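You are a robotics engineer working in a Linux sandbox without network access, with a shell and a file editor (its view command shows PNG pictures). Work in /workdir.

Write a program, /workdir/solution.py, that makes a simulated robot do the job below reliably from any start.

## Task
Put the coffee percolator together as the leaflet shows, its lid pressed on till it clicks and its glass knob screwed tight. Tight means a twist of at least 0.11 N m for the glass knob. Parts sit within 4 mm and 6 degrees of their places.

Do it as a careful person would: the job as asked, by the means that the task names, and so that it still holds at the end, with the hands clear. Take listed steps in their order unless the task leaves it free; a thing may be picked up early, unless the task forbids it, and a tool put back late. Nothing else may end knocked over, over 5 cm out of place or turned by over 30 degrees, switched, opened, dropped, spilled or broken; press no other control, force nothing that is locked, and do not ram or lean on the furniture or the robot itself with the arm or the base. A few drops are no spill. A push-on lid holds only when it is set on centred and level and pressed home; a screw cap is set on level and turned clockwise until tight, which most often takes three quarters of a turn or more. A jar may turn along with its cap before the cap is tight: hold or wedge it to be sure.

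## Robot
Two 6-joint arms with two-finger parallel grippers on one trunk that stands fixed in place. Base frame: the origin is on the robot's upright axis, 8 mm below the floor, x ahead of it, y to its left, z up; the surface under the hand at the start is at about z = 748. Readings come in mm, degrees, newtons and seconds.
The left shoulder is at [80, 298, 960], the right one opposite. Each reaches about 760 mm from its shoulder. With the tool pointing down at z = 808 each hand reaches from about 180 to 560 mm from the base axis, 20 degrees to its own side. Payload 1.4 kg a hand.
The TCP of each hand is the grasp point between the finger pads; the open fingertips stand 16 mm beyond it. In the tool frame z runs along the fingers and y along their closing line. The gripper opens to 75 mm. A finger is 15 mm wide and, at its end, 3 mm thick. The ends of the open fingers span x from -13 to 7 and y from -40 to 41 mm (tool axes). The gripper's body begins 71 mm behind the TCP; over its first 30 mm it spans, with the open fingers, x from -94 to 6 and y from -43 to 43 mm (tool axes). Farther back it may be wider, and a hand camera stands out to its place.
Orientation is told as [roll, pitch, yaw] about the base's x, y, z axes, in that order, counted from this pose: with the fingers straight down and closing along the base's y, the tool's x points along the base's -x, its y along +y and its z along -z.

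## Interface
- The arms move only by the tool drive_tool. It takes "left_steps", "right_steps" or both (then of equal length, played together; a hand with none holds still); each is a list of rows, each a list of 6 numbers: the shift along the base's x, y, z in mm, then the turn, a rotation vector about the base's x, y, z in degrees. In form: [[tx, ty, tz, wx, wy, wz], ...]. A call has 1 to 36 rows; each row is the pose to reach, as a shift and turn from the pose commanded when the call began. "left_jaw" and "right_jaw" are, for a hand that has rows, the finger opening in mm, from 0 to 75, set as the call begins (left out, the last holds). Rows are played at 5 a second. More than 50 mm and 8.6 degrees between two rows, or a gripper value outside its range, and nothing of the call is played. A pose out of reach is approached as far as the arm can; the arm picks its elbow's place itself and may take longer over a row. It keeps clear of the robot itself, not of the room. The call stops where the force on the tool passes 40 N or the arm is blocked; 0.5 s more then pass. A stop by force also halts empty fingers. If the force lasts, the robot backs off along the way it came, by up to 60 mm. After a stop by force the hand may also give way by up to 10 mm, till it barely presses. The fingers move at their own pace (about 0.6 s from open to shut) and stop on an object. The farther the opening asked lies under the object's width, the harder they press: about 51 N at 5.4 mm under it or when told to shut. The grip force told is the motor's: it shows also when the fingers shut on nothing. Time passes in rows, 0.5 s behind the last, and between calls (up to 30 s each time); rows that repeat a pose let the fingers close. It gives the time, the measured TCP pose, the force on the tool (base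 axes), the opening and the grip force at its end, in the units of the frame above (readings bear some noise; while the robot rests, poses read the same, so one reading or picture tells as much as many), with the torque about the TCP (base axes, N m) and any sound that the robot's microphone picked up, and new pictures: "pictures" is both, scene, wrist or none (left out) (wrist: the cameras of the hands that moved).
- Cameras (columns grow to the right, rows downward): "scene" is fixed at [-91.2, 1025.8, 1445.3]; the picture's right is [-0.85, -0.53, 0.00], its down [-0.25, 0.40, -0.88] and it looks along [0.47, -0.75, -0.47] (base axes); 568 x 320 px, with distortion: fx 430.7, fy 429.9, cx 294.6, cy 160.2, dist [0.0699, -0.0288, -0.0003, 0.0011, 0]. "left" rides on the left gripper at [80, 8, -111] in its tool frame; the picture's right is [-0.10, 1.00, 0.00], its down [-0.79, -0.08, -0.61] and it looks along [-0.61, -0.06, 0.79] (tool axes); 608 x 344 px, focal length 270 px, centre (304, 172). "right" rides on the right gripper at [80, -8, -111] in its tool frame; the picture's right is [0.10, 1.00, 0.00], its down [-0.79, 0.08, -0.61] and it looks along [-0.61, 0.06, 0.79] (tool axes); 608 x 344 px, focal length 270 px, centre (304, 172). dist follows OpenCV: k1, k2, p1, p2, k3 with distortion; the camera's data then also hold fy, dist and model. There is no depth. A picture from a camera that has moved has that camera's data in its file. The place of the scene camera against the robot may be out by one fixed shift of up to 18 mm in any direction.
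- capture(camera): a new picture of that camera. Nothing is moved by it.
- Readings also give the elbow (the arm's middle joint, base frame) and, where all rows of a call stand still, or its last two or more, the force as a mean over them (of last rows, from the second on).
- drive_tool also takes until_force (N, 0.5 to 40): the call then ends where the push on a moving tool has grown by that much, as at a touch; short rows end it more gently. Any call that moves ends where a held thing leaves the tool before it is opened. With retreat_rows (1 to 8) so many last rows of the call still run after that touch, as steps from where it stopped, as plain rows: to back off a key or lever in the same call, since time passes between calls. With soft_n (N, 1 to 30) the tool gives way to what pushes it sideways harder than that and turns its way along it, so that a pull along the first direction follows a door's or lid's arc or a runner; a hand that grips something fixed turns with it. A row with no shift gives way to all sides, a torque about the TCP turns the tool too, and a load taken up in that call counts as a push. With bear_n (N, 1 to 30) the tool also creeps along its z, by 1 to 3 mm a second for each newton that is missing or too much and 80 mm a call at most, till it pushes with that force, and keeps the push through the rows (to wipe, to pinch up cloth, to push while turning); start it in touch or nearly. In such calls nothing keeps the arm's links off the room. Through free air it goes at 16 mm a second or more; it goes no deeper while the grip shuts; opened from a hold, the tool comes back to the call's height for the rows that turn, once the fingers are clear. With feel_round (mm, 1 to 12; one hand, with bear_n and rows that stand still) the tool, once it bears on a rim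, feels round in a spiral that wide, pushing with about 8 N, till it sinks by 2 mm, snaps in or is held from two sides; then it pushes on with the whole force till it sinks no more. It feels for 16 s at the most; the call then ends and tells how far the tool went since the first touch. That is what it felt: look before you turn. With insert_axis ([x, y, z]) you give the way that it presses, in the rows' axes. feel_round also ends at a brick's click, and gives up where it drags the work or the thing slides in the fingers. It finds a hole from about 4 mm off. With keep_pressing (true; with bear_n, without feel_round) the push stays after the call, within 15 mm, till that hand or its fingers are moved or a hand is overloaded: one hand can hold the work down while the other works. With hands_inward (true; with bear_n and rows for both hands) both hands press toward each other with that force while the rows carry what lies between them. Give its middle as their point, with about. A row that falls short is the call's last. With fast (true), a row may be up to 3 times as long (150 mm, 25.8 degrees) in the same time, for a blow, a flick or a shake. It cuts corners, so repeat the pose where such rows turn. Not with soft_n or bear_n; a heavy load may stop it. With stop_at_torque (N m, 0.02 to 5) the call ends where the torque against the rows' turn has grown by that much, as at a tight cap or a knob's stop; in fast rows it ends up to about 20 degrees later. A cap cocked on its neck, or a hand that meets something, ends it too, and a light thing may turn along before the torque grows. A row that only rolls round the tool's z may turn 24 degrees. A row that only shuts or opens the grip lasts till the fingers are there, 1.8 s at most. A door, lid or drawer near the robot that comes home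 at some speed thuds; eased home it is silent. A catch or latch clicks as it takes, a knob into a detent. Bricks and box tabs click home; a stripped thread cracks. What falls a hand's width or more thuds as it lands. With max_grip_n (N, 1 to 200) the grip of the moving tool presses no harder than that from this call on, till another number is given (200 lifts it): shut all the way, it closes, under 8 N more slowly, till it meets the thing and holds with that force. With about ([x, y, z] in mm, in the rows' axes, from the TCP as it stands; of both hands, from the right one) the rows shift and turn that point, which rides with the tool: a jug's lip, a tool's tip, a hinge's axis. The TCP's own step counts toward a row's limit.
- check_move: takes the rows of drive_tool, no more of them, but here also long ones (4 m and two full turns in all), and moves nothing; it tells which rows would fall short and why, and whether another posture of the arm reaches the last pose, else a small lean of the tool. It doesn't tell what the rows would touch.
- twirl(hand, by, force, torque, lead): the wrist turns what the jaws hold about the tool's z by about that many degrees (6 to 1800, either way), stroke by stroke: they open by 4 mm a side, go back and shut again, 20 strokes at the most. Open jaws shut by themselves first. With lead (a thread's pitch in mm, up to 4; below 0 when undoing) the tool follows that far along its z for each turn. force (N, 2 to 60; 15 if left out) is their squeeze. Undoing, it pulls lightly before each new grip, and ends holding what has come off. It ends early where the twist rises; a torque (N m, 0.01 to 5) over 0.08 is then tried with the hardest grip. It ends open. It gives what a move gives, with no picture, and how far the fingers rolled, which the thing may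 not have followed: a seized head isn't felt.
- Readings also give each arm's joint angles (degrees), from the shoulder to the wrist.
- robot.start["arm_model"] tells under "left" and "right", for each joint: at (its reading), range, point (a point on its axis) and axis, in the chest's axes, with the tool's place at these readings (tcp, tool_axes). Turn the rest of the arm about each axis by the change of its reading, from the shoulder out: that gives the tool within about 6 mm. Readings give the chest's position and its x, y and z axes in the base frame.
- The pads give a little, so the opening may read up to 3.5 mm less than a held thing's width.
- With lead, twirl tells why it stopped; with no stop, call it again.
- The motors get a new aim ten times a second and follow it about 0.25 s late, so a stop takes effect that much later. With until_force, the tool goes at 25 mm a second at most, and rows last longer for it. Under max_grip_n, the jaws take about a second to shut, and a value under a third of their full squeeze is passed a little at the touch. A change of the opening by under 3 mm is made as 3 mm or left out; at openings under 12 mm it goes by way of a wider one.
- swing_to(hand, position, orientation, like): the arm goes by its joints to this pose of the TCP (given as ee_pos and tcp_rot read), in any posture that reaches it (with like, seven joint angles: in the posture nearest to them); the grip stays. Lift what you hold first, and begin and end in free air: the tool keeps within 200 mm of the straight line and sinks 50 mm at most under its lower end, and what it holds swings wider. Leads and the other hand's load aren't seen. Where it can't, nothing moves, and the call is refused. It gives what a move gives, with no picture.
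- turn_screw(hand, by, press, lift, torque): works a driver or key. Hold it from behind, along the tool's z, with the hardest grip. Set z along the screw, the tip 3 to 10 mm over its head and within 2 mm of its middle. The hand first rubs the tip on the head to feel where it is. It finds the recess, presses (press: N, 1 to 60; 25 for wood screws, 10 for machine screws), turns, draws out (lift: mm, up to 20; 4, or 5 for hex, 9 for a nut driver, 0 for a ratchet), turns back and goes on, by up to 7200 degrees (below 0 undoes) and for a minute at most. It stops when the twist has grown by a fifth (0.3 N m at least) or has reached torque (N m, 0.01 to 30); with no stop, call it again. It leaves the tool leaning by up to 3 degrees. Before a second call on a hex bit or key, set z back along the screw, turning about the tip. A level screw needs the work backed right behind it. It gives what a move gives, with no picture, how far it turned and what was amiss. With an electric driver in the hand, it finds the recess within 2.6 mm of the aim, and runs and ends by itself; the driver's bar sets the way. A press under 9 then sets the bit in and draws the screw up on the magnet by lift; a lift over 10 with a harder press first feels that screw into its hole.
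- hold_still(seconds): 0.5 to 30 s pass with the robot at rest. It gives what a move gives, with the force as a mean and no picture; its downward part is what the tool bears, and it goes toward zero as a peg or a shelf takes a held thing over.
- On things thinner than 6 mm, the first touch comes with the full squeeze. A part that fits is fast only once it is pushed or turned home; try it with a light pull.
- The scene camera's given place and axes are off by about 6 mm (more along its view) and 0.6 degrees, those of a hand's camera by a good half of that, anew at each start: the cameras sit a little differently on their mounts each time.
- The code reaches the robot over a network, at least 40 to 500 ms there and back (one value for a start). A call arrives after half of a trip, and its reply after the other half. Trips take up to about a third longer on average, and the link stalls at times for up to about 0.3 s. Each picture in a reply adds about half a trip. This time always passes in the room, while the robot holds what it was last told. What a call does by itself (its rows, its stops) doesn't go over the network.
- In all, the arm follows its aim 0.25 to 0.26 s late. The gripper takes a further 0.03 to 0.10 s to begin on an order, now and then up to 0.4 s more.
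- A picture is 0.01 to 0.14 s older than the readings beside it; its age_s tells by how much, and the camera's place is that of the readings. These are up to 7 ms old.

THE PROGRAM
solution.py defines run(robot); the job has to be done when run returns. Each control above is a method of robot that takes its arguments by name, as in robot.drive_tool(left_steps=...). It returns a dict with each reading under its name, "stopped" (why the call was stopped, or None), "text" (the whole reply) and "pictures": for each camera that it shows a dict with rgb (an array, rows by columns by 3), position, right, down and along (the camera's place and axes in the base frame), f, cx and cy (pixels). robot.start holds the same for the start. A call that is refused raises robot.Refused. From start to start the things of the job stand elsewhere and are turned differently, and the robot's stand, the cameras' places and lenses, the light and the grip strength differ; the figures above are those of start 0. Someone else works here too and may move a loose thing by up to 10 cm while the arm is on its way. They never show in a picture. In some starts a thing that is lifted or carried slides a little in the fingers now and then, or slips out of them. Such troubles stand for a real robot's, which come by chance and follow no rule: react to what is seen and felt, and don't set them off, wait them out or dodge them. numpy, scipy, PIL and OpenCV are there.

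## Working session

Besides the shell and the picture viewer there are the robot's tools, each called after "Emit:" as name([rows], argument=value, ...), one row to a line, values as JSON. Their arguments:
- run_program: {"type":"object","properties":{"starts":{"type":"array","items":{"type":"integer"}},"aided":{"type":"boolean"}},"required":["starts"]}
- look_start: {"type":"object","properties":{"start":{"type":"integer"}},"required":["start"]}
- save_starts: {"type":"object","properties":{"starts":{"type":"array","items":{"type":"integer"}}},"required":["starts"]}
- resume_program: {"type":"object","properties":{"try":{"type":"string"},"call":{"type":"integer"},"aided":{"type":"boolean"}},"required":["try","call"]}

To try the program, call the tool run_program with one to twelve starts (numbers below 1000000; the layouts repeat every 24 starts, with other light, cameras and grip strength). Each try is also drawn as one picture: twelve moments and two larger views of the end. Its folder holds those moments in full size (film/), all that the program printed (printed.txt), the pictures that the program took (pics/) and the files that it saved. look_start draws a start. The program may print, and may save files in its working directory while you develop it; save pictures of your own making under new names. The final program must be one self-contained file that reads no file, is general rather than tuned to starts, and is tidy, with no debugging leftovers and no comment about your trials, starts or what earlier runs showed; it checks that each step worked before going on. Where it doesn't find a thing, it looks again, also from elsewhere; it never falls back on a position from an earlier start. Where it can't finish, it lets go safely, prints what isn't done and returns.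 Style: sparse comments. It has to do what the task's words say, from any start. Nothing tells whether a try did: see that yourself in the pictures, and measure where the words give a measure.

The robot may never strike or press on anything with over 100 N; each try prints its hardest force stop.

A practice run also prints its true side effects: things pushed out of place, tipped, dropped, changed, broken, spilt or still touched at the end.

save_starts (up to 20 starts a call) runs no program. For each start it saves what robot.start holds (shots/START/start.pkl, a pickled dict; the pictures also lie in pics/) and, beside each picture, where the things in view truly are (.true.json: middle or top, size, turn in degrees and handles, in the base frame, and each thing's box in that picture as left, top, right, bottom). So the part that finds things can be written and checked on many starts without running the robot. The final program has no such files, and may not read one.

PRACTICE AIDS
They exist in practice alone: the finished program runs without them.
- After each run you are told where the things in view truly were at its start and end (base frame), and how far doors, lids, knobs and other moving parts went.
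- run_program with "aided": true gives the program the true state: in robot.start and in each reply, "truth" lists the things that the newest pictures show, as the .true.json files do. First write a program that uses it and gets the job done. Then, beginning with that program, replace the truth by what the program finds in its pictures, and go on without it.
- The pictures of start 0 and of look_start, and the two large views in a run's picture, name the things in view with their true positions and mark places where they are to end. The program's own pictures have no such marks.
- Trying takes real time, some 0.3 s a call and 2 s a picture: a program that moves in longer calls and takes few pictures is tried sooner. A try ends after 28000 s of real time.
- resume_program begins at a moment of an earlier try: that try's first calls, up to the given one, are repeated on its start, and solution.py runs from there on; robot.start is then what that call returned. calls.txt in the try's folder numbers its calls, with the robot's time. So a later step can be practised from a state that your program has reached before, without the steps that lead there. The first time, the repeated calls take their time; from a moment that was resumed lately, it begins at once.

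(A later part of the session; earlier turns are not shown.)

```bash
cd /workdir && cat mod/60_job.py
```

```text
# ---------------------------------------------------------------- handling things on the table

SURVEY = ((-35, 250, 1005, 5, 0), (-38, 400, 1005, 15, 0), (-5, 400, 1005, 15, 0), (-20, 440, 990, 20, -20))
SEARCH_ORDER = (POT, LID, FILTER, RING, BASKET, PLATE, STEM, KNOB, SPRING)
POT_WEIGHT = 4.5
SAG = 2 * UP


def homes(arm):
    return [tool_pose(arm.root + 220 * direction(angle * arm.side) + 1000 * UP, angle * arm.side, 8) for angle in (12, 42, 72)]


def loosely(X, shape):
    """A part where the lowered hand expects to see it."""
    slack = (2.3, 3, 3, 10, 0.3, 1) if tilt(X) > 45 else (3, 3, 2.3, 0.3, 0.3, 1)
    return Thing(shape, shifted(X, SAG), slack, False, shape.height / 2)


class Hold:
    """A part between the shut fingers. Z is its pose in the tool frame."""

    def __init__(self, arm, thing, tool, height):
        self.arm, self.shape, self.height, self.taken_at = arm, thing.shape, height, arm.tool
        seen = inv(tool) @ thing.X
        x, y, z = apply(seen, height * UP)
        aside = np.sign(y) * HANDLING[self.shape].wall
        self.Z = pose((x, aside, z), (0, np.arctan2(seen[0, 2], seen[2, 2]) / RAD, 0)) @ pose(-height * UP)
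        self.as_taken, self.fallen = self.Z, thing.fallen
        self.backdrop = None

    @property
    def foot(self):
        return self.Z[:3, 3]

    @property
    def support(self):
        return (self.foot, POT_WEIGHT * UP) if self.shape is POT else None

    @property
    def firm(self):
        return 2 < self.arm.opening < HANDLING[self.shape].width + 3

    @property
    def rising(self):
        """How the shoulder alone moves the part, for each mm of height."""
        lever = self.arm.levers(self.arm.q, self.foot)[:3, 1]
        return lever / lever[2]

    def stances(self):
        """Costs, turns and leans to set the part down in. It rights itself from a small lean; laid down, it is only nearer."""
        if not self.fallen:
            return [(abs(turn) / 20, turn, 0) for turn in (0, -20, 20, -40, 40)]
        way, turns = -np.sign(self.Z[0, 2]), span(100, 25)
        standing = [(abs(turn) / 20 + lean ** 2 / 12, turn, way * lean) for turn in turns for lean in (0, 8, 16, 24)]
        return standing + [(5 * RELAY_COST - abs(turn) / 2, turn, way * self.shape.rests[0]) for turn in turns]

    def guess(self, Z, shift, slide, turn):
        return Thing(self.shape, self.arm.tool @ Z, (shift, 0.6, slide, 0.6, turn, 1), False, self.height + 4)

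    def tool_for(self, foot, turn=0, lean=0):
        return pose(foot, (0, 0, bearing(foot - self.arm.root) + turn)) @ pose(turn=(0, -lean, 0)) @ inv(self.Z)


class Worker:
    def __init__(self, robot):
        self.body = Body(robot)
        self.arms = [Arm(name, self.body) for name in ("left", "right")]
        self.scene = Scene(self.arms)
        self.hold = None

    def other(self, arm):
        return self.arms[arm is self.arms[0]]

    def look(self, arm):
        return View(self.body.call("capture", camera=arm.name), arm, self.other(arm))

    def bulk(self, arm, jaw=None):
        points = hand_points(round(max(arm.opening, jaw or 0)))
        if self.hold and self.hold.arm is arm:
            points = np.vstack([points, apply(self.hold.Z, self.hold.shape.hull)])
        return points

    def make_room(self, arm, poses, jaw=None):
        other, needed = self.other(arm), space_taken(arm, self.bulk(arm, jaw), arm.tool, *poses)
        gaps = [hands_gap(space_taken(other, self.bulk(other), X), needed) for X in (other.tool, *homes(other))]
        if gaps[0] < ARMS_APART:
            self.park(other, np.minimum(gaps[1:], ARMS_APART + 10).argmax())

    def at_pot(self, X):
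        return POT in self.scene.things and norm((X[:3, 3] - self.scene.things[POT].foot)[:2]) < 40

    def leave_pot(self, arm):
        if self.at_pot(arm.tool):
            rise = self.scene.table + self.scene.crown_top + 16 - apply(arm.tool, self.bulk(arm))[:, 2].min()
            goals = [shifted(arm.tool, by * UP) for by in np.arange(rise, 0, -8)]
            if goals := [goal for goal in goals if arm.joints_for(goal) is not None]:
                arm.move(goals[0], step=12, free=False)

    def travel(self, arm, goal, jaw=None, then=(), right_of_way=True):
        if distance(arm.tool, goal) > 12:
            self.leave_pot(arm)
            poses = route(self.scene, arm, arm.tool, goal, self.bulk(arm, jaw))[1]
            if right_of_way:
                self.make_room(arm, [*poses, *then], jaw)
            arm.move(*poses, jaw=jaw)

    def park(self, arm, aside=0):
        self.travel(arm, homes(arm)[aside], right_of_way=False)

    def far_hand_last(self):
        return sorted(self.arms, key=lambda arm: -arm.side * arm.tool[1, 3])

    def survey(self, wanted, swing=0):
        """Looks over the table with both hands, finds the wanted things and, from them, the arms' errors."""
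        scene, views = self.scene, []
        for arm in self.far_hand_last():
            self.park(arm)
        for arm in self.arms:
            arm.move(tool_pose((290, 300 * arm.side, 1000), 0, 4), jaw=75)
            own = [self.look(arm)]
            for angle, away, height, pitch, aside in SURVEY:
                place = arm.root + away * direction((angle + swing) * arm.side) + height * UP
                arm.move(tool_pose(place, (angle + swing + aside) * arm.side, pitch), jaw=0)
                own.append(self.look(arm))
            arm.move(homes(arm)[0], jaw=40)
            own.append(self.look(arm))
            if not scene.sightings:
                fit_mount(own)
                for view in own:
                    view.update()
                fit_table_tint(own, scene.table)
            views += own
        fresh = not scene.sightings
        for _ in range(2 * fresh):
            scene.calibrate(views)
        known, scene.things = scene.things, {shape: thing for shape, thing in scene.things.items() if shape not in wanted}
        matches = dict.fromkeys(wanted, 0)
        for shape in SEARCH_ORDER:
            if shape in wanted and (found := scene.find(views, shape)):
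                matches[shape] = quality(found, scene.things[shape])
                scene.sightings = [s for s in scene.sightings if not (fresh and s.thing.shape is shape)]
                scene.learn(found, views)
        for shape in (STEM, KNOB, RING):
            if not fresh and matches.get(shape, 1) < 0.68:
                scene.find_fallen(views, shape, max(matches[shape], 0.47))
        scene.things = {**known, **scene.things}
        if POT not in scene.things:
            raise Setback("the pot was not found")
        scene.find_handle(views)
        scene.map_table(views)
        say('table', scene.table, 'handle', scene.handle, truth(self, POT))  # DEV
        if not fresh and scene.things.get(SPRING) is not known.get(SPRING):
            self.inspect_spring()

    def inspect_spring(self):
        """Looks at the spring closely from two sides, to tell whether it stands or lies."""
        scene, spring, views = self.scene, self.scene.things[SPRING], []
        options = grasps(scene, SPRING, spring.foot)
        while len(views) < 2 and (grasp := best_grasp(options, SPRING, scene.posts([SPRING]))[1]):
            self.travel(grasp.arm, grasp.X @ BACK, 50)
            views.append(self.look(grasp.arm))
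            options = [other for other in options if abs(other.X[:3, 1] @ grasp.X[:3, 1]) < 0.8]
        guesses = []
        for X in (spring.X, *(pose(spring.foot, angle * UP) @ SPRING.leaning(90) for angle in range(0, 180, 30))):
            things = [loosely(X, SPRING) for _ in views]
            guesses.append((sum(seek([view], thing, scene.others(SPRING)) for view, thing in zip(views, things)), things))
        seen = max(guesses, key=first)[1]
        [show(v, [t], 'inspect') for v, t in zip(views, seen)]; say(' inspect', np.array([g[0] for g in guesses]), truth(self, SPRING))  # DEV
        if seen and seen[0].fallen:
            scene.things[SPRING] = Thing(SPRING, shifted(seen[0].X, (scene.table + SPRING.radius - seen[0].middle[2]) * UP))

    def close_in(self, shape, grasp):
        """Brings the fingers to a part on the table by sight. Returns the part and the tool's pose as seen."""
        scene, arm, noted = self.scene, grasp.arm, self.scene.things[shape]
        say(shape.name, arm.name, 'cost', grasp.cost, 'pitch', PITCHES[grasp.pitch], 'h', grasp.height, 't', self.body.reply['clock'])  # DEV
        self.travel(arm, grasp.X @ BACK, grasp.jaw, then=[grasp.X])
        thing, earlier = loosely(noted.X, shape), []
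        for step in range(5):
            views = [*earlier, self.look(arm)]
            found = fit(views, [thing], scene.table, scene.others(shape), slack=0.7) if earlier else []
            if quality(found[-1:], thing) < 0.45:
                views = views[-1:]
                thing, earlier = (loosely(noted.X, shape), []) if shape is SPRING else (replace(thing), views)
                seek(views, thing, scene.others(shape))
                found = fit(views, [thing], scene.table, scene.others(shape), slack=0.7)
            moved = deviation(thing.X, noted.X, grasp.height * UP)[:3]
            goal = within_reach(arm, shifted(grasp.X, moved) @ inv(motion(views[-1].station.fix)))
            error = apply(goal, FINGERTIP) - apply(arm.tool, FINGERTIP)
            show(views[-1], [thing], 'pick')  # DEV
            say(' pick', qs(found), thing.foot - noted.foot, error)  # DEV
            if quality(found[-1:], thing) < 0.45:
                scene.things.pop(shape)
                raise Setback(f"the {shape.name} is not where it was")
            if abs(error).max() < 1.5 or step == 4:
                return thing, views[-1].tool
            if step == 0:
                arm.move(shifted(goal @ pose((0, 0, -30)), 4 * UP), within_reach(arm, shifted(goal, 4 * UP)), step=15)
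            arm.nudge(goal, FINGERTIP, (1.2, 1.2, 1, 1.5, 1.5, 5))

    def lift(self, arm, thing, tool, height, by):
        arm.grip(0, HANDLING[thing.shape].force)
        self.hold = Hold(arm, thing, tool, height)
        say(' grip', arm.opening, self.body.reply[arm.name + '_grasp_force'])  # DEV
        if self.hold.firm:
            arm.move(shifted(arm.tool, by), step=8, push=self.hold.support, free=False)
        if not self.hold.firm:
            raise Setback(f"the fingers missed the {thing.shape.name}")
        return self.hold

    def take(self, shape, grasp):
        thing, tool = self.close_in(shape, grasp)
        self.scene.things.pop(shape)
        return self.lift(grasp.arm, thing, tool, grasp.height, 14 * UP + 3 * direction(bearing(grasp.arm.root - thing.foot)))

    def let_go(self, gap=12):
        arm, shape = self.hold.arm, self.hold.shape
        self.hold = None
        arm.play([arm.q])
        arm.grip(HANDLING[shape].width + gap)

    def set_down(self, tool):
        hold = self.hold
        hold.arm.move(shifted(tool, 3 * UP), step=6, push=hold.support, free=False)
        hold.arm.move(shifted(tool, -1.5 * UP), step=3, free=False)
        foot = apply(hold.arm.tool, hold.foot)
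        self.let_go(22)
        self.scene.things[hold.shape] = Thing(hold.shape, pose((*foot[:2], self.scene.table)))
        hold.arm.move(hold.arm.tool @ BACK, step=15)

    def confirm(self, arm, shape):
        scene, views = self.scene, [self.look(arm)]
        thing = Thing(shape, scene.things[shape].X, (7, 7, 2, 0.3, 0.3, 1), False)
        seek(views, thing, scene.others(shape))
        found = fit(views, [thing], scene.table, scene.others(shape), slack=0.3)
        show(views[-1], [thing], 'confirm')  # DEV
        say(' confirm', qs(found), thing.foot - scene.things[shape].foot, truth(self, shape))  # DEV
        if quality(found, thing) < 0.5:
            raise Setback(f"the {shape.name} did not end up where it was put")
        scene.things[shape] = Thing(shape, pose((*thing.foot[:2], scene.table)))

    def pull_in(self, shape, grasp):
        arm = grasp.arm
        self.close_in(shape, grasp)
        arm.play([arm.q + arm.lead_for(arm.q, FINGERTIP, -force * UP) for force in (2, 4, 6, 6)])
        show(self.look(arm), [], 'touch'); say(self.body.reply[arm.name + '_ft_force'], apply(arm.tool, FINGERTIP), truth(self, shape))  # DEV
        arm.move(shifted(arm.tool, grasp.pull), step=6, push=(FINGERTIP, 2 * unit(grasp.pull) - 5 * UP))
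        show(self.look(arm), [], 'pulled'); say(self.body.reply[arm.name + '_ft_force'], apply(arm.tool, FINGERTIP), truth(self, shape))  # DEV
        arm.move(arm.tool @ BACK, step=15)
        self.scene.things[shape].X = shifted(self.scene.things[shape].X, grasp.pull)
        self.confirm(arm, shape)

    def carry(self, outlook, hold):
        arm, shape = hold.arm, hold.shape
        _, poses, turn = stand_for(outlook, arm.tool, hold)
        if poses is None:
            raise Setback(f"there is no room for the {shape.name}")
        say(' stand', _, (poses[-1] @ hold.Z)[:3, 3], turn, len(poses))  # DEV
        self.make_room(arm, poses)
        arm.move(*poses, step=25, push=hold.support)
        self.scene.handle += turn * (shape is POT)
        self.set_down(shifted(poses[-1], -14 * UP))
        if shape is SPRING or hold.fallen:  # One picture can't tell where these are.
            self.survey([shape])
        else:
            self.confirm(arm, shape)

    def rearrange(self, shape, gain):
        """Stands a thing elsewhere if that makes the rest of the job easier by at least this much."""
        scene, thing = self.scene, self.scene.things[shape]
        effort, grasp = best_grasp(grasps(scene, shape, thing.foot), shape, scene.posts([shape]))
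        if grasp is None:
            return False
        if grasp.pull is not None:
            self.pull_in(shape, grasp)
            return True
        outlook, hold = Outlook(scene, shape), Hold(grasp.arm, thing, grasp.X, grasp.height)
        now = outlook.cost(thing.foot)
        say('rearrange?', shape.name, now, effort)  # DEV
        if now < gain or now < gain + effort / 2 + stand_for(outlook, shifted(grasp.X, 14 * UP), hold)[0]:
            return False
        self.carry(outlook, self.take(shape, grasp))
        return True

    def stand_up(self, thing):
        scene, shape, outlook = self.scene, thing.shape, Outlook(self.scene, thing.shape)
        kinds = [fallen_grasps(scene, thing, *kind) for kind in product(self.arms, HANDLING[shape].fallen_grips, (0, 180))]
        plans = [(IMPOSSIBLE, None)]
        for options in kinds:
            effort, grasp = best_grasp(options, shape, scene.posts([shape]))
            if grasp is not None:
                hold = Hold(grasp.arm, thing, grasp.X, grasp.height)
                plans.append((effort + stand_for(outlook, shifted(grasp.X, 14 * UP), hold)[0], grasp))
        say('stand up', shape.name, [round(p[0]) for p in plans], truth(self, shape))  # DEV
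        if grasp := min(plans, key=first)[1]:
            self.carry(outlook, self.take(shape, grasp))
        elif not any(self.clear_way(shape, options) for options in kinds):
            raise Setback(f"the fallen {shape.name} is out of reach")

    def clear_way(self, shape, options):
        """Moves aside one part that is in the way of the best grasp."""
        scene = self.scene
        grasp = best_grasp(options, shape, scene.posts([shape, *PARTS]))[1]
        return grasp is not None and any(
            gap_to(grasp.points, scene.posts_of(other.shape, other.foot)) < 10 and self.rearrange(other.shape, 20)
            for other in scene.others(shape) if other.shape is not POT)

    def fetch(self, shape):
        scene = self.scene
        for _ in range(9):
            if scene.things[shape].fallen:
                self.stand_up(scene.things[shape])
                continue
            options = grasps(scene, shape, scene.things[shape].foot)
            cost, grasp = best_grasp(options, shape, scene.posts([shape]), scene.things[POT].foot)
            if cost < RELAY_COST + 15 or not (self.clear_way(shape, options) or self.rearrange(shape, 20)):
                if grasp is None:
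                    break
                return self.take(shape, grasp)
        raise Setback(f"the {shape.name} is out of reach")

    def free_hands(self):
        """Sets down what is held, and leaves the hand open."""
        hold = self.hold
        if hold is None:
            return
        if hold.firm and not self.at_pot(hold.taken_at):
            self.travel(hold.arm, shifted(hold.taken_at, 14 * UP))
            self.set_down(hold.taken_at)
        elif hold.firm and hold.arm.tool[2, 3] > hold.taken_at[2, 3] + 12:
            self.leave_pot(hold.arm)
            self.carry(Outlook(self.scene, hold.shape), hold)
        else:
            self.let_go()
```

```bash
cd /workdir && cat mod/00_base.py mod/10_shapes.py mod/25_arm.py mod/40_scene.py
```

```text
"""Assembles the coffee percolator with two arms, guided by the hand cameras.

Lengths are in mm, angles in degrees, poses are 4x4 matrices in the base frame.
"""
from contextlib import suppress
from dataclasses import dataclass, field, replace
from functools import cached_property, lru_cache
from itertools import product
from operator import itemgetter

import cv2
import numpy as np
from scipy.spatial import cKDTree
from scipy.spatial.transform import Rotation

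RAD = np.pi / 180
UP = np.array([0.0, 0.0, 1.0])
DOWNWARD = np.diag([-1.0, 1.0, -1.0, 1.0])
norm = np.linalg.norm
first = itemgetter(0)


class Setback(Exception):
    """A step did not work out."""


# ---------------------------------------------------------------- geometry

def unit(v):
    return v / (norm(v, axis=-1, keepdims=True) + 1e-12)


def pose(shift=(0, 0, 0), turn=(0, 0, 0)):
    X = np.eye(4)
    X[:3, :3] = cv2.Rodrigues(np.array(turn, float) * RAD)[0]
    X[:3, 3] = shift
    return X


def motion(step):
    return pose(step[:3], step[3:])


def twist(X):
    return np.r_[X[:3, 3], Rotation.from_matrix(X[:3, :3]).as_rotvec(degrees=True)]


def inv(X):
    return np.linalg.inv(X)


def apply(X, points):
    return np.asarray(points) @ X[:3, :3].T + X[:3, 3]


def shifted(X, shift):
    return pose(shift) @ X


def skew(v):
    return np.array([[0, -v[2], v[1]], [v[2], 0, -v[0]], [-v[1], v[0], 0]])


def carry(source, target):
    """Maps a small motion given in one frame to the same motion in another."""
    X = inv(target) @ source
    M = np.zeros((6, 6))
    M[:3, :3] = M[3:, 3:] = X[:3, :3]
    M[:3, 3:] = skew(X[:3, 3]) @ X[:3, :3] * RAD
    return M


def tool_pose(place, heading, pitch):
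    return pose(place, (0, 0, heading)) @ pose(turn=(0, -pitch, 0)) @ DOWNWARD


def bearing(v):
    return np.arctan2(v[..., 1], v[..., 0]) / RAD


def direction(angle):
    angle = np.asarray(angle) * RAD
    return np.stack([np.cos(angle), np.sin(angle), 0 * angle], -1)


def tilt(X):
    return np.arccos(np.clip(X[2, 2], -1, 1)) / RAD


def distance(A, B):
    return max(norm(B[:3, 3] - A[:3, 3]), 5 * norm(twist(B @ inv(A))[3:]))


def deviation(A, B, point):
    return np.r_[apply(A, point) - apply(B, point), twist(A @ inv(B))[3:]]


def between(A, B, share):
    X = pose(turn=twist(B @ inv(A))[3:] * share) @ A
    X[:3, 3] = A[:3, 3] + (B[:3, 3] - A[:3, 3]) * share
    return X


def grid(*axes):
    return np.stack(np.meshgrid(*axes, indexing="ij"), -1).reshape(-1, len(axes)).astype(float)


def span(reach, step):
    return np.arange(-reach, reach + step / 2, step)


# ---------------------------------------------------------------- the parts

BLUE, GOLD, RED, GREY, WIRE, TABLE = range(8, 14)
POT_HEIGHT = 150.0


@dataclass(eq=False)
class Shape:
    """A solid of revolution. Rims, walls, faces and brows (rims seen only in outline) index its (r, z) profile.

    Rests are the tilts in which it can come to lie, the first one on its side.
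    """
    name: str
    profile: np.ndarray
    rims: tuple
    walls: tuple
    faces: tuple
    colour: int
    brows: tuple = ()
    rough: float = 0.05
    rests: tuple = ()

    def __post_init__(self):
        self.profile = np.array(self.profile, float)
        self.radius, self.height = self.profile.max(0)

    def hides(self, points, eye):
        length = norm(eye - points, axis=1, keepdims=True)
        ray = (eye - points) / length
        r, z = self.profile.T
        dr, dz = (np.roll(self.profile, -1, 0) - self.profile).T
        dz = np.where(abs(dz) < 1e-3, 1e-3, dz)
        r0, r1 = r + dr / dz * (points[:, 2:] - z), dr / dz * ray[:, 2:]
        a = (ray[:, :2] ** 2).sum(1, keepdims=True) - r1 * r1
        b = (points[:, :2] * ray[:, :2]).sum(1, keepdims=True) - r0 * r1
        c = (points[:, :2] ** 2).sum(1, keepdims=True) - r0 * r0
        disc = b * b - a * c
        hidden = np.zeros(len(points), bool)
        for sign in (-1, 1):
            t = (-b + sign * np.sqrt(np.maximum(disc, 0))) / (a + 1e-12)
            s = (points[:, 2:] + t * ray[:, 2:] - z) / dz
            hidden |= ((disc > 0) & (t > 0.5) & (t < length) & (s >= 0) & (s <= 1)).any(1)
        return hidden

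    def edges(self, eye, step):
        """Points and tangents of the edges that are seen from the eye."""
        points, tangents = [], []
        for i in self.rims + self.brows:
            r, z = self.profile[i]
            n = int(np.clip(2 * np.pi * r / step, 8, 160))
            angle = bearing(eye) + (np.arange(n) + 0.5) * 360 / n
            if i in self.brows:
                slopes = np.diff(self.profile[i - 1:i + 2], axis=0)
                facing = [dz * (direction(angle) @ eye - r) > dr * (eye[2] - z) for dr, dz in slopes]
                angle = angle[facing[0] != facing[1]]
            points.append(r * direction(angle) + z * UP)
            tangents.append(direction(angle + 90))
        away = norm(eye[:2]) + 1e-6
        for i in self.walls:
            (r, z), (dr, dz) = self.profile[i], self.profile[i + 1] - self.profile[i]
            cosine = (r + dr / dz * (eye[2] - z)) / away
            if abs(cosine) < 1:
                n = int(np.clip(np.hypot(dr, dz) * away / norm(eye) / step, 1, 40))
                s = (np.arange(n)[:, None] + 0.5) / n
                for sign in (-1, 1):
                    out = direction(bearing(eye) + sign * np.arccos(cosine) / RAD)
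                    points.append((r + s * dr) * out + (z + s * dz) * UP)
                    tangents.append(np.tile(unit(dr * out + dz * UP), (n, 1)))
        points, tangents = np.vstack(points), np.vstack(tangents)
        seen = ~self.hides(points, eye)
        return points[seen], tangents[seen]

    @cached_property
    def skin(self):
        spots = [self.profile[i] * (1 - s) + self.profile[i + 1] * s for i in self.faces for s in (0.3, 0.7)]
        return np.vstack([r * direction(np.arange(0, 360, 30) + 15 * k) + z * UP for k, (r, z) in enumerate(spots)])

    @cached_property
    def hull(self):
        return np.vstack([r * direction(np.arange(0, 360, 20)) + z * UP for r, z in self.profile])

    def leaning(self, lean):
        """Its pose on a table when it leans that far along x, with its middle over the origin."""
        X = pose((-self.height / 2 * np.sin(lean * RAD), 0, 0), (0, lean, 0))
        return shifted(X, -min(apply(X, self.hull)[:, 2].min(), 0) * UP)

    @lru_cache(maxsize=4000)
    def pattern(self, away, above):
        """Edges, coloured spots and surrounding table as seen from a camera at (away, 0, above)."""
        eye = np.array([away, 0.0, above])
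        around = (self.radius + 8) * direction(np.arange(0, 360, 24))
        step = np.clip(self.radius / 5, 2, 10)
        return *self.edges(eye, step), self.skin[~self.hides(self.skin, eye)], around[~self.hides(around, eye)]


POT = Shape("pot", [(0, 0), (55, 0), (55, 146.7), (56, 146.7), (56, 150), (52.4, 150), (52.4, 90), (52.4, 3), (0, 3)],
            (1, 3, 4, 5), (1,), (1, 5), BLUE)
STEM = Shape("stem", [(0, 0), (34, 1), (22, 8), (3.9, 12), (3.9, 63), (7.2, 63), (7.2, 66), (3.9, 66), (3.9, 154.5),
                      (2, 157), (0, 157)], (1, 5, 6, 9), (3, 7, 8), (1, 2), GREY, rests=(101,))
SPRING = Shape("spring", [(5.1, 1.3), (6.6, 1.3), (6.6, 18.7), (5.1, 18.7)], (1, 2), (1,), (1, 2), WIRE, rough=0.2, rests=(90,))
BASKET = Shape("basket", [(4.5, 0), (44.5, 0), (44.5, 40), (43.1, 40), (43.1, 2), (7.3, 2), (7.3, 39.5), (4.5, 39.5)],
               (1, 2, 3, 6, 7), (1, 5), (3, 4), GREY)
FILTER = Shape("filter", [(8, 0), (38, 0), (38, 30.3), (39.5, 30.3), (39.5, 33), (36.5, 33), (36.5, 2), (10.8, 2),
                          (10.8, 33), (8, 33)], (1, 3, 4, 5, 7, 8), (1, 7), (1, 5, 6), GOLD)
PLATE = Shape("plate", [(4.3, 0), (45.3, 0), (45.3, 3), (10.7, 3), (10.7, 14), (4.3, 14)], (1, 2, 3, 4, 5), (3,), (2,), GREY)
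LID = Shape("lid", [(51.5, 0), (51.5, 8), (56.3, 8), (56.3, 10.2), (22, 20.5), (13, 20.5), (13, 36), (11, 38),
                    (8.7, 38.2), (8.7, 18)], (0, 3, 7, 8), (5,), (3,), BLUE)
CLOSED_POT = Shape("pot", [*POT.profile[:5], *(LID.profile[2:] + (0, 142)), (0, 160)], (1, 3, 6, 10, 11), (1, 8), (1, 6), BLUE)
RING = Shape("seal ring", [(14.1, 0), (20.3, 0), (20.3, 8), (14.1, 8)], (0, 1, 2, 3), (1,), (1, 2), RED, rests=(90,))
KNOB = Shape("knob", [(15, 0), (20.4, 0.6), (20.5, 13.3), (19.6, 14), (19.4, 22.5), (16.5, 27.5), (9, 30.5), (0, 31), (0, 0)],
             (0, 1, 2), (1, 3, 4, 5), (3, 4, 5), GREY, (4, 5, 6), rests=(92, 147, 180))
PARTS = (STEM, SPRING, BASKET, FILTER, PLATE, LID, RING, KNOB)


@dataclass(eq=False)
class Thing:
    """A part at a pose, with the pose expected of it and how far it may lie from that."""
    shape: Shape
    X: np.ndarray
    slack: tuple = (60, 60, 0.2, 0.1, 0.1, 1)
    on_table: bool = True
    pivot: float = 0.0

    def __post_init__(self):
        self.expected = self.X.copy()

    @property
    def spread(self):
        return carry(pose(self.pivot * UP), np.eye(4)) * self.slack

    @property
    def foot(self):
        return self.X[:3, 3]

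    @property
    def middle(self):
        return apply(self.X, self.shape.height / 2 * UP)

    @property
    def fallen(self):
        return tilt(self.X) > 45

    @property
    def top(self):
        return apply(self.X, self.shape.height * UP)


# ---------------------------------------------------------------- moving

# How far an aim must lead each joint to overcome its friction, turning backward and forward.
FRICTION = np.array([(0.4, 1.8, 1.3, 1.15, 0.95, 0.8), (0.4, 1.45, 0.6, 1.2, 0.95, 0.7)])
STIFFNESS = np.array([80, 80, 80, 11, 10, 10]) * 1000 * RAD
TAP_FLOOR = np.array([(0.8, 2.6, 1.6, 2.0, 1.7, 1.3), (0.8, 2.1, 0.9, 1.8, 1.7, 1.3)])
TAP_SCATTER = np.array([0.1, 0.1, 0.25, 0.08, 0.06, 0.1])
TAP_GAIN = 0.5
JOINTS = np.arange(6)


class Body:
    """The robot, with its newest readings and those commanded poses that are known. A stop changes both of them."""

    def __init__(self, robot):
        self.robot, self.reply = robot, robot.start
        self.heard, self.commanded = "", {}

    def call(self, control, **arguments):
        try:
            reply = getattr(self.robot, control)(**arguments)
        except self.robot.Refused as refusal:
            raise Setback(f"a move was refused ({refusal})") from refusal
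        self.reply = {**self.reply, **reply}
        self.heard += str(reply.get("heard", ""))
        if reply.get("stopped"):
            self.commanded.clear()
        called(control, reply)  # DEV
        return self.reply


class Arm(Limb):
    def __init__(self, name, body):
        super().__init__(name, body.reply)
        self.body = body
        self.friction, self.tap_floor = FRICTION.copy(), TAP_FLOOR.copy()

    @property
    def q(self):
        return self.read_joints(self.body.reply)

    @property
    def tool(self):
        return self.tool_at(self.q)

    @property
    def opening(self):
        return self.body.reply[self.name + "_opening"]

    @property
    def torque(self):
        return self.body.reply[self.name + "_wrist_torque"][2]

    def levers(self, q, point):
        """The motion of a point that rides with the tool, for a degree of each joint."""
        tool = self.tool_at(q)
        return np.array([deviation(self.tool_at(q + turn), tool, point) for turn in np.eye(6) / 10]).T * 10

    def lead_for(self, q, point, wrench):
        """How far the aims must lead the joints for the tool to exert this force (N) and torque (N mm)."""
        levers = self.levers(q, point) / [[RAD], [RAD], [RAD], [1], [1], [1]]
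        return levers[:len(wrench)].T @ wrench / STIFFNESS

    def loading(self, q):
        """The shoulder's friction grows as the arm reaches out."""
        frames = chain(0, np.r_[0, q[1:]])
        return np.where(JOINTS == 1, (frames[5][0, 3] + frames[6][0, 3] - 80) / 880, 1)

    def commanded_pose(self):
        """Where this is not known, the present pose is commanded first."""
        reply, commanded = self.body.reply, self.body.commanded
        if self.name not in commanded:
            with suppress(Setback):
                self.body.call("swing_to", hand=self.name, position=reply[self.name + "_ee_pos"],
                               orientation=reply[self.name + "_tcp_rot"], like=reply[self.name + "_joint angles"])
                commanded[self.name] = self.read_pose(reply)
        return commanded.get(self.name, self.read_pose(reply))

    def play(self, aims, jaw=None, **options):
        if jaw is not None:
            options[self.name + "_jaw"] = float(np.clip(jaw, 0, 75))
        for k in range(0, len(aims), 36):
            start = self.commanded_pose()
            poses = [chain(self.side, q.clip(JOINT_LOW - OVERRUN, JOINT_HIGH + OVERRUN))[6] for q in aims[k:k + 36]]
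            rows = [[*(X[:3, 3] - start[:3, 3]), *twist(X @ inv(start))[3:]] for X in poses]
            known = self.body.commanded.pop(self.name, None) is not None
            reply = self.body.call("drive_tool", fast=True, **{self.name + "_steps": rows}, **options)
            if reply["stopped"]:
                raise Setback(reply["stopped"])
            if known and "approached as far" not in reply["text"]:
                self.body.commanded[self.name] = poses[-1]

    def led(self, track):
        """Aims that make the joints run through the track in spite of their friction, and their last directions."""
        steps = np.diff(np.vstack([self.q, track]), axis=0)
        way = np.tanh(steps / (abs(steps).max(1, keepdims=True) + 1e-6) / 0.03)
        lead = way * np.where(way > 0, self.friction[1], self.friction[0]) * [self.loading(q) for q in track]
        return list(track + lead), way[-1] * (abs(steps[-3:].sum(0)) > 0.8)

    def follow(self, track, jaw=None, push=None, free=True, **options):
        aims, way = self.led(track)
        aims += [aims[-1], aims[-1], track[-1]]
        if push is not None:
            aims = [q + self.lead_for(q, *push) for q in aims]
        self.play(aims, jaw, **options)
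        if distance(self.tool, self.tool_at(track[-1])) > 40:
            self.body.commanded.pop(self.name, None)
            raise Setback("a pose was not reached")
        if free and push is None and self.name in self.body.commanded:
            log('move', self.name, track, way, self.friction.copy(), self.q)  # DEV
            self.friction[(way > 0).astype(int), JOINTS] += 0.25 * ((track[-1] - self.q) * way).clip(-0.6, 0.6)

    def track(self, goals, step):
        """Joint readings along straight lines through the goals."""
        track, start = [], self.tool
        for goal in goals:
            turn = norm(twist(goal @ inv(start))[3:])
            count = int(max(norm(goal[:3, 3] - start[:3, 3]), 6 * turn) / step) + 1
            shares = np.r_[np.arange(1, count), count - 0.3, count] / count
            track += [self.joints_for(between(start, goal, share)) for share in shares]
            start = goal
        if track[-1] is None:
            raise Setback("a pose is out of reach")
        return np.array([q for q in track if q is not None])

    def move(self, *goals, step=40, **options):
        self.follow(self.track(goals, step), **options)

    def nudge(self, goal, point, allowed):
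        """Taps the fewest and finest joints until the point is where it would be with the tool at the goal."""
        allowed = np.array(allowed, float)
        self.tap_floor += 0.2 * (TAP_FLOOR - self.tap_floor)
        astray = norm(deviation(goal, self.tool, point)[:3]) + 6
        for tap in range(16):
            q, error = self.q, deviation(goal, self.tool, point) / allowed
            if abs(error).max() < max(1, tap / 7) or norm((error * allowed)[:3]) > astray:
                break
            levers = self.levers(q, point) / allowed[:, None]
            plans = []
            for used in list(product((0, 1), repeat=6))[1:]:
                turn = np.linalg.solve((levers * used).T @ (levers * used) + 0.02 * np.eye(6), (levers * used).T @ error)
                left = abs(levers @ turn - error)
                scatter = norm(levers * used * (TAP_SCATTER + 0.2 * abs(turn)))
                plans.append((scatter + norm(left) ** 2 + 30 * max(left.max() - 0.75, 0), turn))
            turn = min(plans, key=first)[1]
            turn *= min(1, 1.8 / abs(turn).max())
            way, floors = np.sign(turn), ((turn > 0).astype(int), JOINTS)
            self.play([q + way * self.tap_floor[floors] * self.loading(q) + turn / TAP_GAIN, q + turn])
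            went = (self.q - q) * way
            log('tap', self.name, turn, self.tap_floor[floors].copy(), went, error * allowed)  # DEV
            self.tap_floor[floors] += abs(way) * np.where(went < 0.06, 0.25, (abs(turn) - went).clip(-0.3, 0.3))
            self.tap_floor = np.minimum(self.tap_floor, TAP_FLOOR + 1.3)
        if norm(deviation(goal, self.tool, point)[:3]) > 5 and self.joints_for(goal) is not None:
            self.move(goal, step=10, free=False)

    def grip(self, opening, force=200):
        self.play([solve_joints(self.side, self.commanded_pose())[0]] * 3, opening, max_grip_n=force)


# ---------------------------------------------------------------- the table and what is on it

AREA_LOW, AREA_HIGH = np.array([140, -620]), np.array([940, 620])
CELL = 5
HANDLE = np.array([(70, 0, 119), (85, 0, 119), (100, 0, 105), (100, 0, 90), (100, 0, 75), (100, 0, 60), (85, 0, 42), (70, 0, 42)])
SPOUT = np.array([(-62, 0, 130), (-68, 0, 136), (-60, 5, 136), (-60, -5, 136)])
POSTS = {POT: [(0, 60, 152), (75, 13, 128), (97, 13, 128), (-66, 17, 143)], STEM: [(0, 34, 10), (0, 12, 160)],
         LID: [(0, 57, 15), (0, 35, 22), (0, 13, 39)], PLATE: [(0, 46, 3), (0, 11, 15)]}
IMPOSSIBLE = 1000


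class Scene:
    def __init__(self, arms):
        self.arms = arms
        self.table = 742.0
        self.things = {}
        self.sightings = []
        self.handle = 0.0
        self.crown_top = POT_HEIGHT
        self.bare = np.zeros((AREA_HIGH - AREA_LOW) // CELL, bool)
        self.room = np.zeros(self.bare.shape)

    def others(self, shape):
        return [thing for thing in self.things.values() if thing.shape is not shape]

    def places(self, step):
        return grid(*(np.arange(low, high, step) for low, high in zip(AREA_LOW, AREA_HIGH)), [self.table])

    def refine(self, doubts=(20, 20)):
        for doubt in doubts:
            self.table = adjust(self.sightings, self.table, self.arms, doubt=doubt)

    def spot_alone(self, view, shape):
        """Finds a coloured part in a single view whose place is only roughly known."""
        places = likely_places([view], shape, self.places(5))
        for place in peaks(places, likeness([view], shape, places), 1, 0):
            ray = place + shape.height / 2 * UP - view.X[:3, 3]
            places = place + grid(span(12, 2), span(12, 2), span(0.12, 0.03)) @ np.array([(1, 0, 0), (0, 1, 0), ray])
            scores = likeness([view], shape, places)
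            thing = Thing(shape, pose(places[scores.argmax()]), (30, 30, 20, 3, 3, 1), False)
            found = fit([view], [thing], self.table, sigmas=(4, 3, 2, 2, 1.5, 1, 0.8), slack=0.01)
            if scores.max() > 0.2 and quality(found, thing) > 0.5 and found[0].share > 0.6:
                return found
        return []

    def calibrate(self, views):
        """Finds the arms' errors from the coloured parts, seen from several places."""
        self.sightings = []
        for shape in (POT, LID, FILTER, RING):
            found = [s for view in views for s in self.spot_alone(view, shape)]
            groups = [[s for s in found if norm(s.thing.foot - lead.thing.foot) < 50] for lead in found]
            group = max(groups, key=len, default=[])
            if len(group) > 1:
                thing = Thing(shape, pose(np.mean([s.thing.foot for s in group], 0)))
                for s in group:
                    s.thing = thing
                self.sightings += group
        self.refine((1e5, 1e3, 100, 20, 20))
        for view in views:
            view.update()

    def search(self, views, shape, places):
        """The best match of a shape standing at one of the places: its score, the thing and its sightings."""
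        others = self.others(shape)
        for other in others:
            if other.on_table:
                places = places[norm((places - other.foot)[:, :2], axis=1) > shape.radius + other.shape.radius - 8]
        places = likely_places(views, shape, places)
        best = (0, None)
        for place in peaks(places, likeness(views, shape, places, others), 3, 15):
            close = place + grid(span(3, 1), span(3, 1), [0])
            scores = likeness(views, shape, close, others)
            if scores.max() > best[0]:
                best = scores.max(), close[scores.argmax()]
        if best[1] is None:
            return 0, None, []
        thing = Thing(shape, pose(best[1]))
        return best[0], thing, fit(views, [thing], self.table, others, (2, 1.5, 1, 0.8), slack=1.0)

    def find(self, views, shape):
        """Looks for a standing part all over the table, and notes where it is."""
        score, thing, found = self.search(views, shape, self.places(3))
        say('  find', shape.name, score, thing and thing.foot, thing and quality(found, thing))  # DEV
        if score <= (0.1 if shape is SPRING else 0.22):
            return []
        self.things[shape] = thing
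        return found

    def find_fallen(self, views, shape, to_beat):
        """Looks for a part lying on its side where the table was bare, and notes it if its edges fit better than this."""
        others, places = self.others(shape), self.places(CELL)
        middles = places + Thing(shape, shape.leaning(shape.rests[0])).middle
        new, seen = np.zeros((2, len(places)))
        for view in views:
            watched = view.without(others) & (self.room_at(view.on_plane(self.table)) > 2 * CELL)
            at = view.index(view.pixels(middles))
            new += watched[at] * np.sqrt(cv2.blur(np.float32(watched & (view.layers[TABLE] < 80)), (15, 15))[at])
            seen += watched[at]
        slack = (3, 8, 5 + shape.height / 6, 15, 1.5, 1)
        for place in peaks(places, new / (seen + 2), 3, 50):
            near = [view for view in views if view.clear[view.index(view.pixels(place))]]
            things = [Thing(shape, pose(place, turn * UP) @ shape.leaning(lean), slack, False, shape.height / 2)
                      for lean in shape.rests for turn in range(0, 360, 30)]
            for k in np.argsort([seek(near, thing, others) for thing in things if near])[-3:]:
                match = quality(fit(near, [things[k]], self.table, others, slack=0.01), things[k])
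                say('  fallen?', shape.name, match, to_beat, things[k].middle.round(), round(bearing(things[k].X[:3, 2])))  # DEV
                if match > to_beat:
                    self.things[shape], to_beat = things[k], match

    def learn(self, sightings, views):
        self.sightings += [s for s in sightings if s.quality > 0.5 and s.thing.shape not in (SPRING, KNOB)]
        self.refine()
        for view in views:
            view.update()

    def find_handle(self, views):
        angles = np.arange(0, 360, 3)
        pot = self.things[POT]
        spots = np.array([apply(pose(pot.foot, (0, 0, angle)), np.vstack([HANDLE, SPOUT])) for angle in angles])
        scores = np.zeros(len(angles))
        for view in views:
            at = view.index(view.pixels(spots))
            blue = view.layers[BLUE][at] / 127 - view.layers[TABLE][at] / 127 - 0.3
            scores += (blue * view.without(self.things.values())[at]).sum(1)
        self.handle = angles[scores.argmax()]

    def map_table(self, views):
        """Notes where bare table was seen or a part stands, and how far each place is from anything else."""
        places = self.places(CELL)
        bare = self.bare.ravel()
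        for view in views:
            at = view.index(view.pixels(places))
            steep = unit(view.X[:3, 3] - places)[:, 2] > 0.5
            bare |= view.clear[at] & steep & (view.layers[TABLE][at] > 80)
        for thing in self.things.values():
            bare |= norm((places - thing.foot)[:, :2], axis=1) < thing.shape.radius + 9
        closed = cv2.morphologyEx(self.bare.astype("u1"), cv2.MORPH_CLOSE, np.ones((3, 3), "u1"))
        self.room = cv2.distanceTransform(np.pad(closed, 1), cv2.DIST_L2, 5)[1:-1, 1:-1] * CELL

    def room_at(self, points):
        cells = np.clip(np.round((points[..., :2] - AREA_LOW) / CELL).astype(int), 0, np.array(self.room.shape) - 1)
        return self.room[cells[..., 0], cells[..., 1]]

    def posts_of(self, shape, foot, turn=0):
        """A part as upright cylinders: x, y, radius and top."""
        own = POSTS.get(shape, [(0, shape.radius, shape.height + 2)]) + [(0, 25, self.crown_top)] * (shape is POT)
        return np.array([(*(foot + away * direction(self.handle + turn))[:2], r, self.table + z) for away, r, z in own])

    def posts(self, but=()):
        things = [thing for shape, thing in self.things.items() if shape not in but]
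        standing = [self.posts_of(thing.shape, thing.foot) for thing in things if not thing.fallen]
        lying = [(x, y, thing.shape.radius + 2, 2 * z - self.table)
                 for thing in things if thing.fallen for x, y, z in (thing.foot, thing.middle, thing.top)]
        return np.vstack([(0, 0, 90, 1500), *standing, *lying])

    def strangeness(self, points):
        """A cost for points that are low over places which are not bare."""
        return 4 * np.sqrt(((points[:, 2] < self.table + 55) & (self.room_at(points) == 0)).sum())


def gap_to(points, posts):
    aside = np.hypot(points[:, :1] - posts[:, 0], points[:, 1:2] - posts[:, 1]) - posts[:, 2]
    return np.maximum(aside, points[:, 2:] - posts[:, 3]).min()


def nearness(gap):
    return max(14 - gap, 0) ** 2 / 2 + IMPOSSIBLE * (gap < 3)
```

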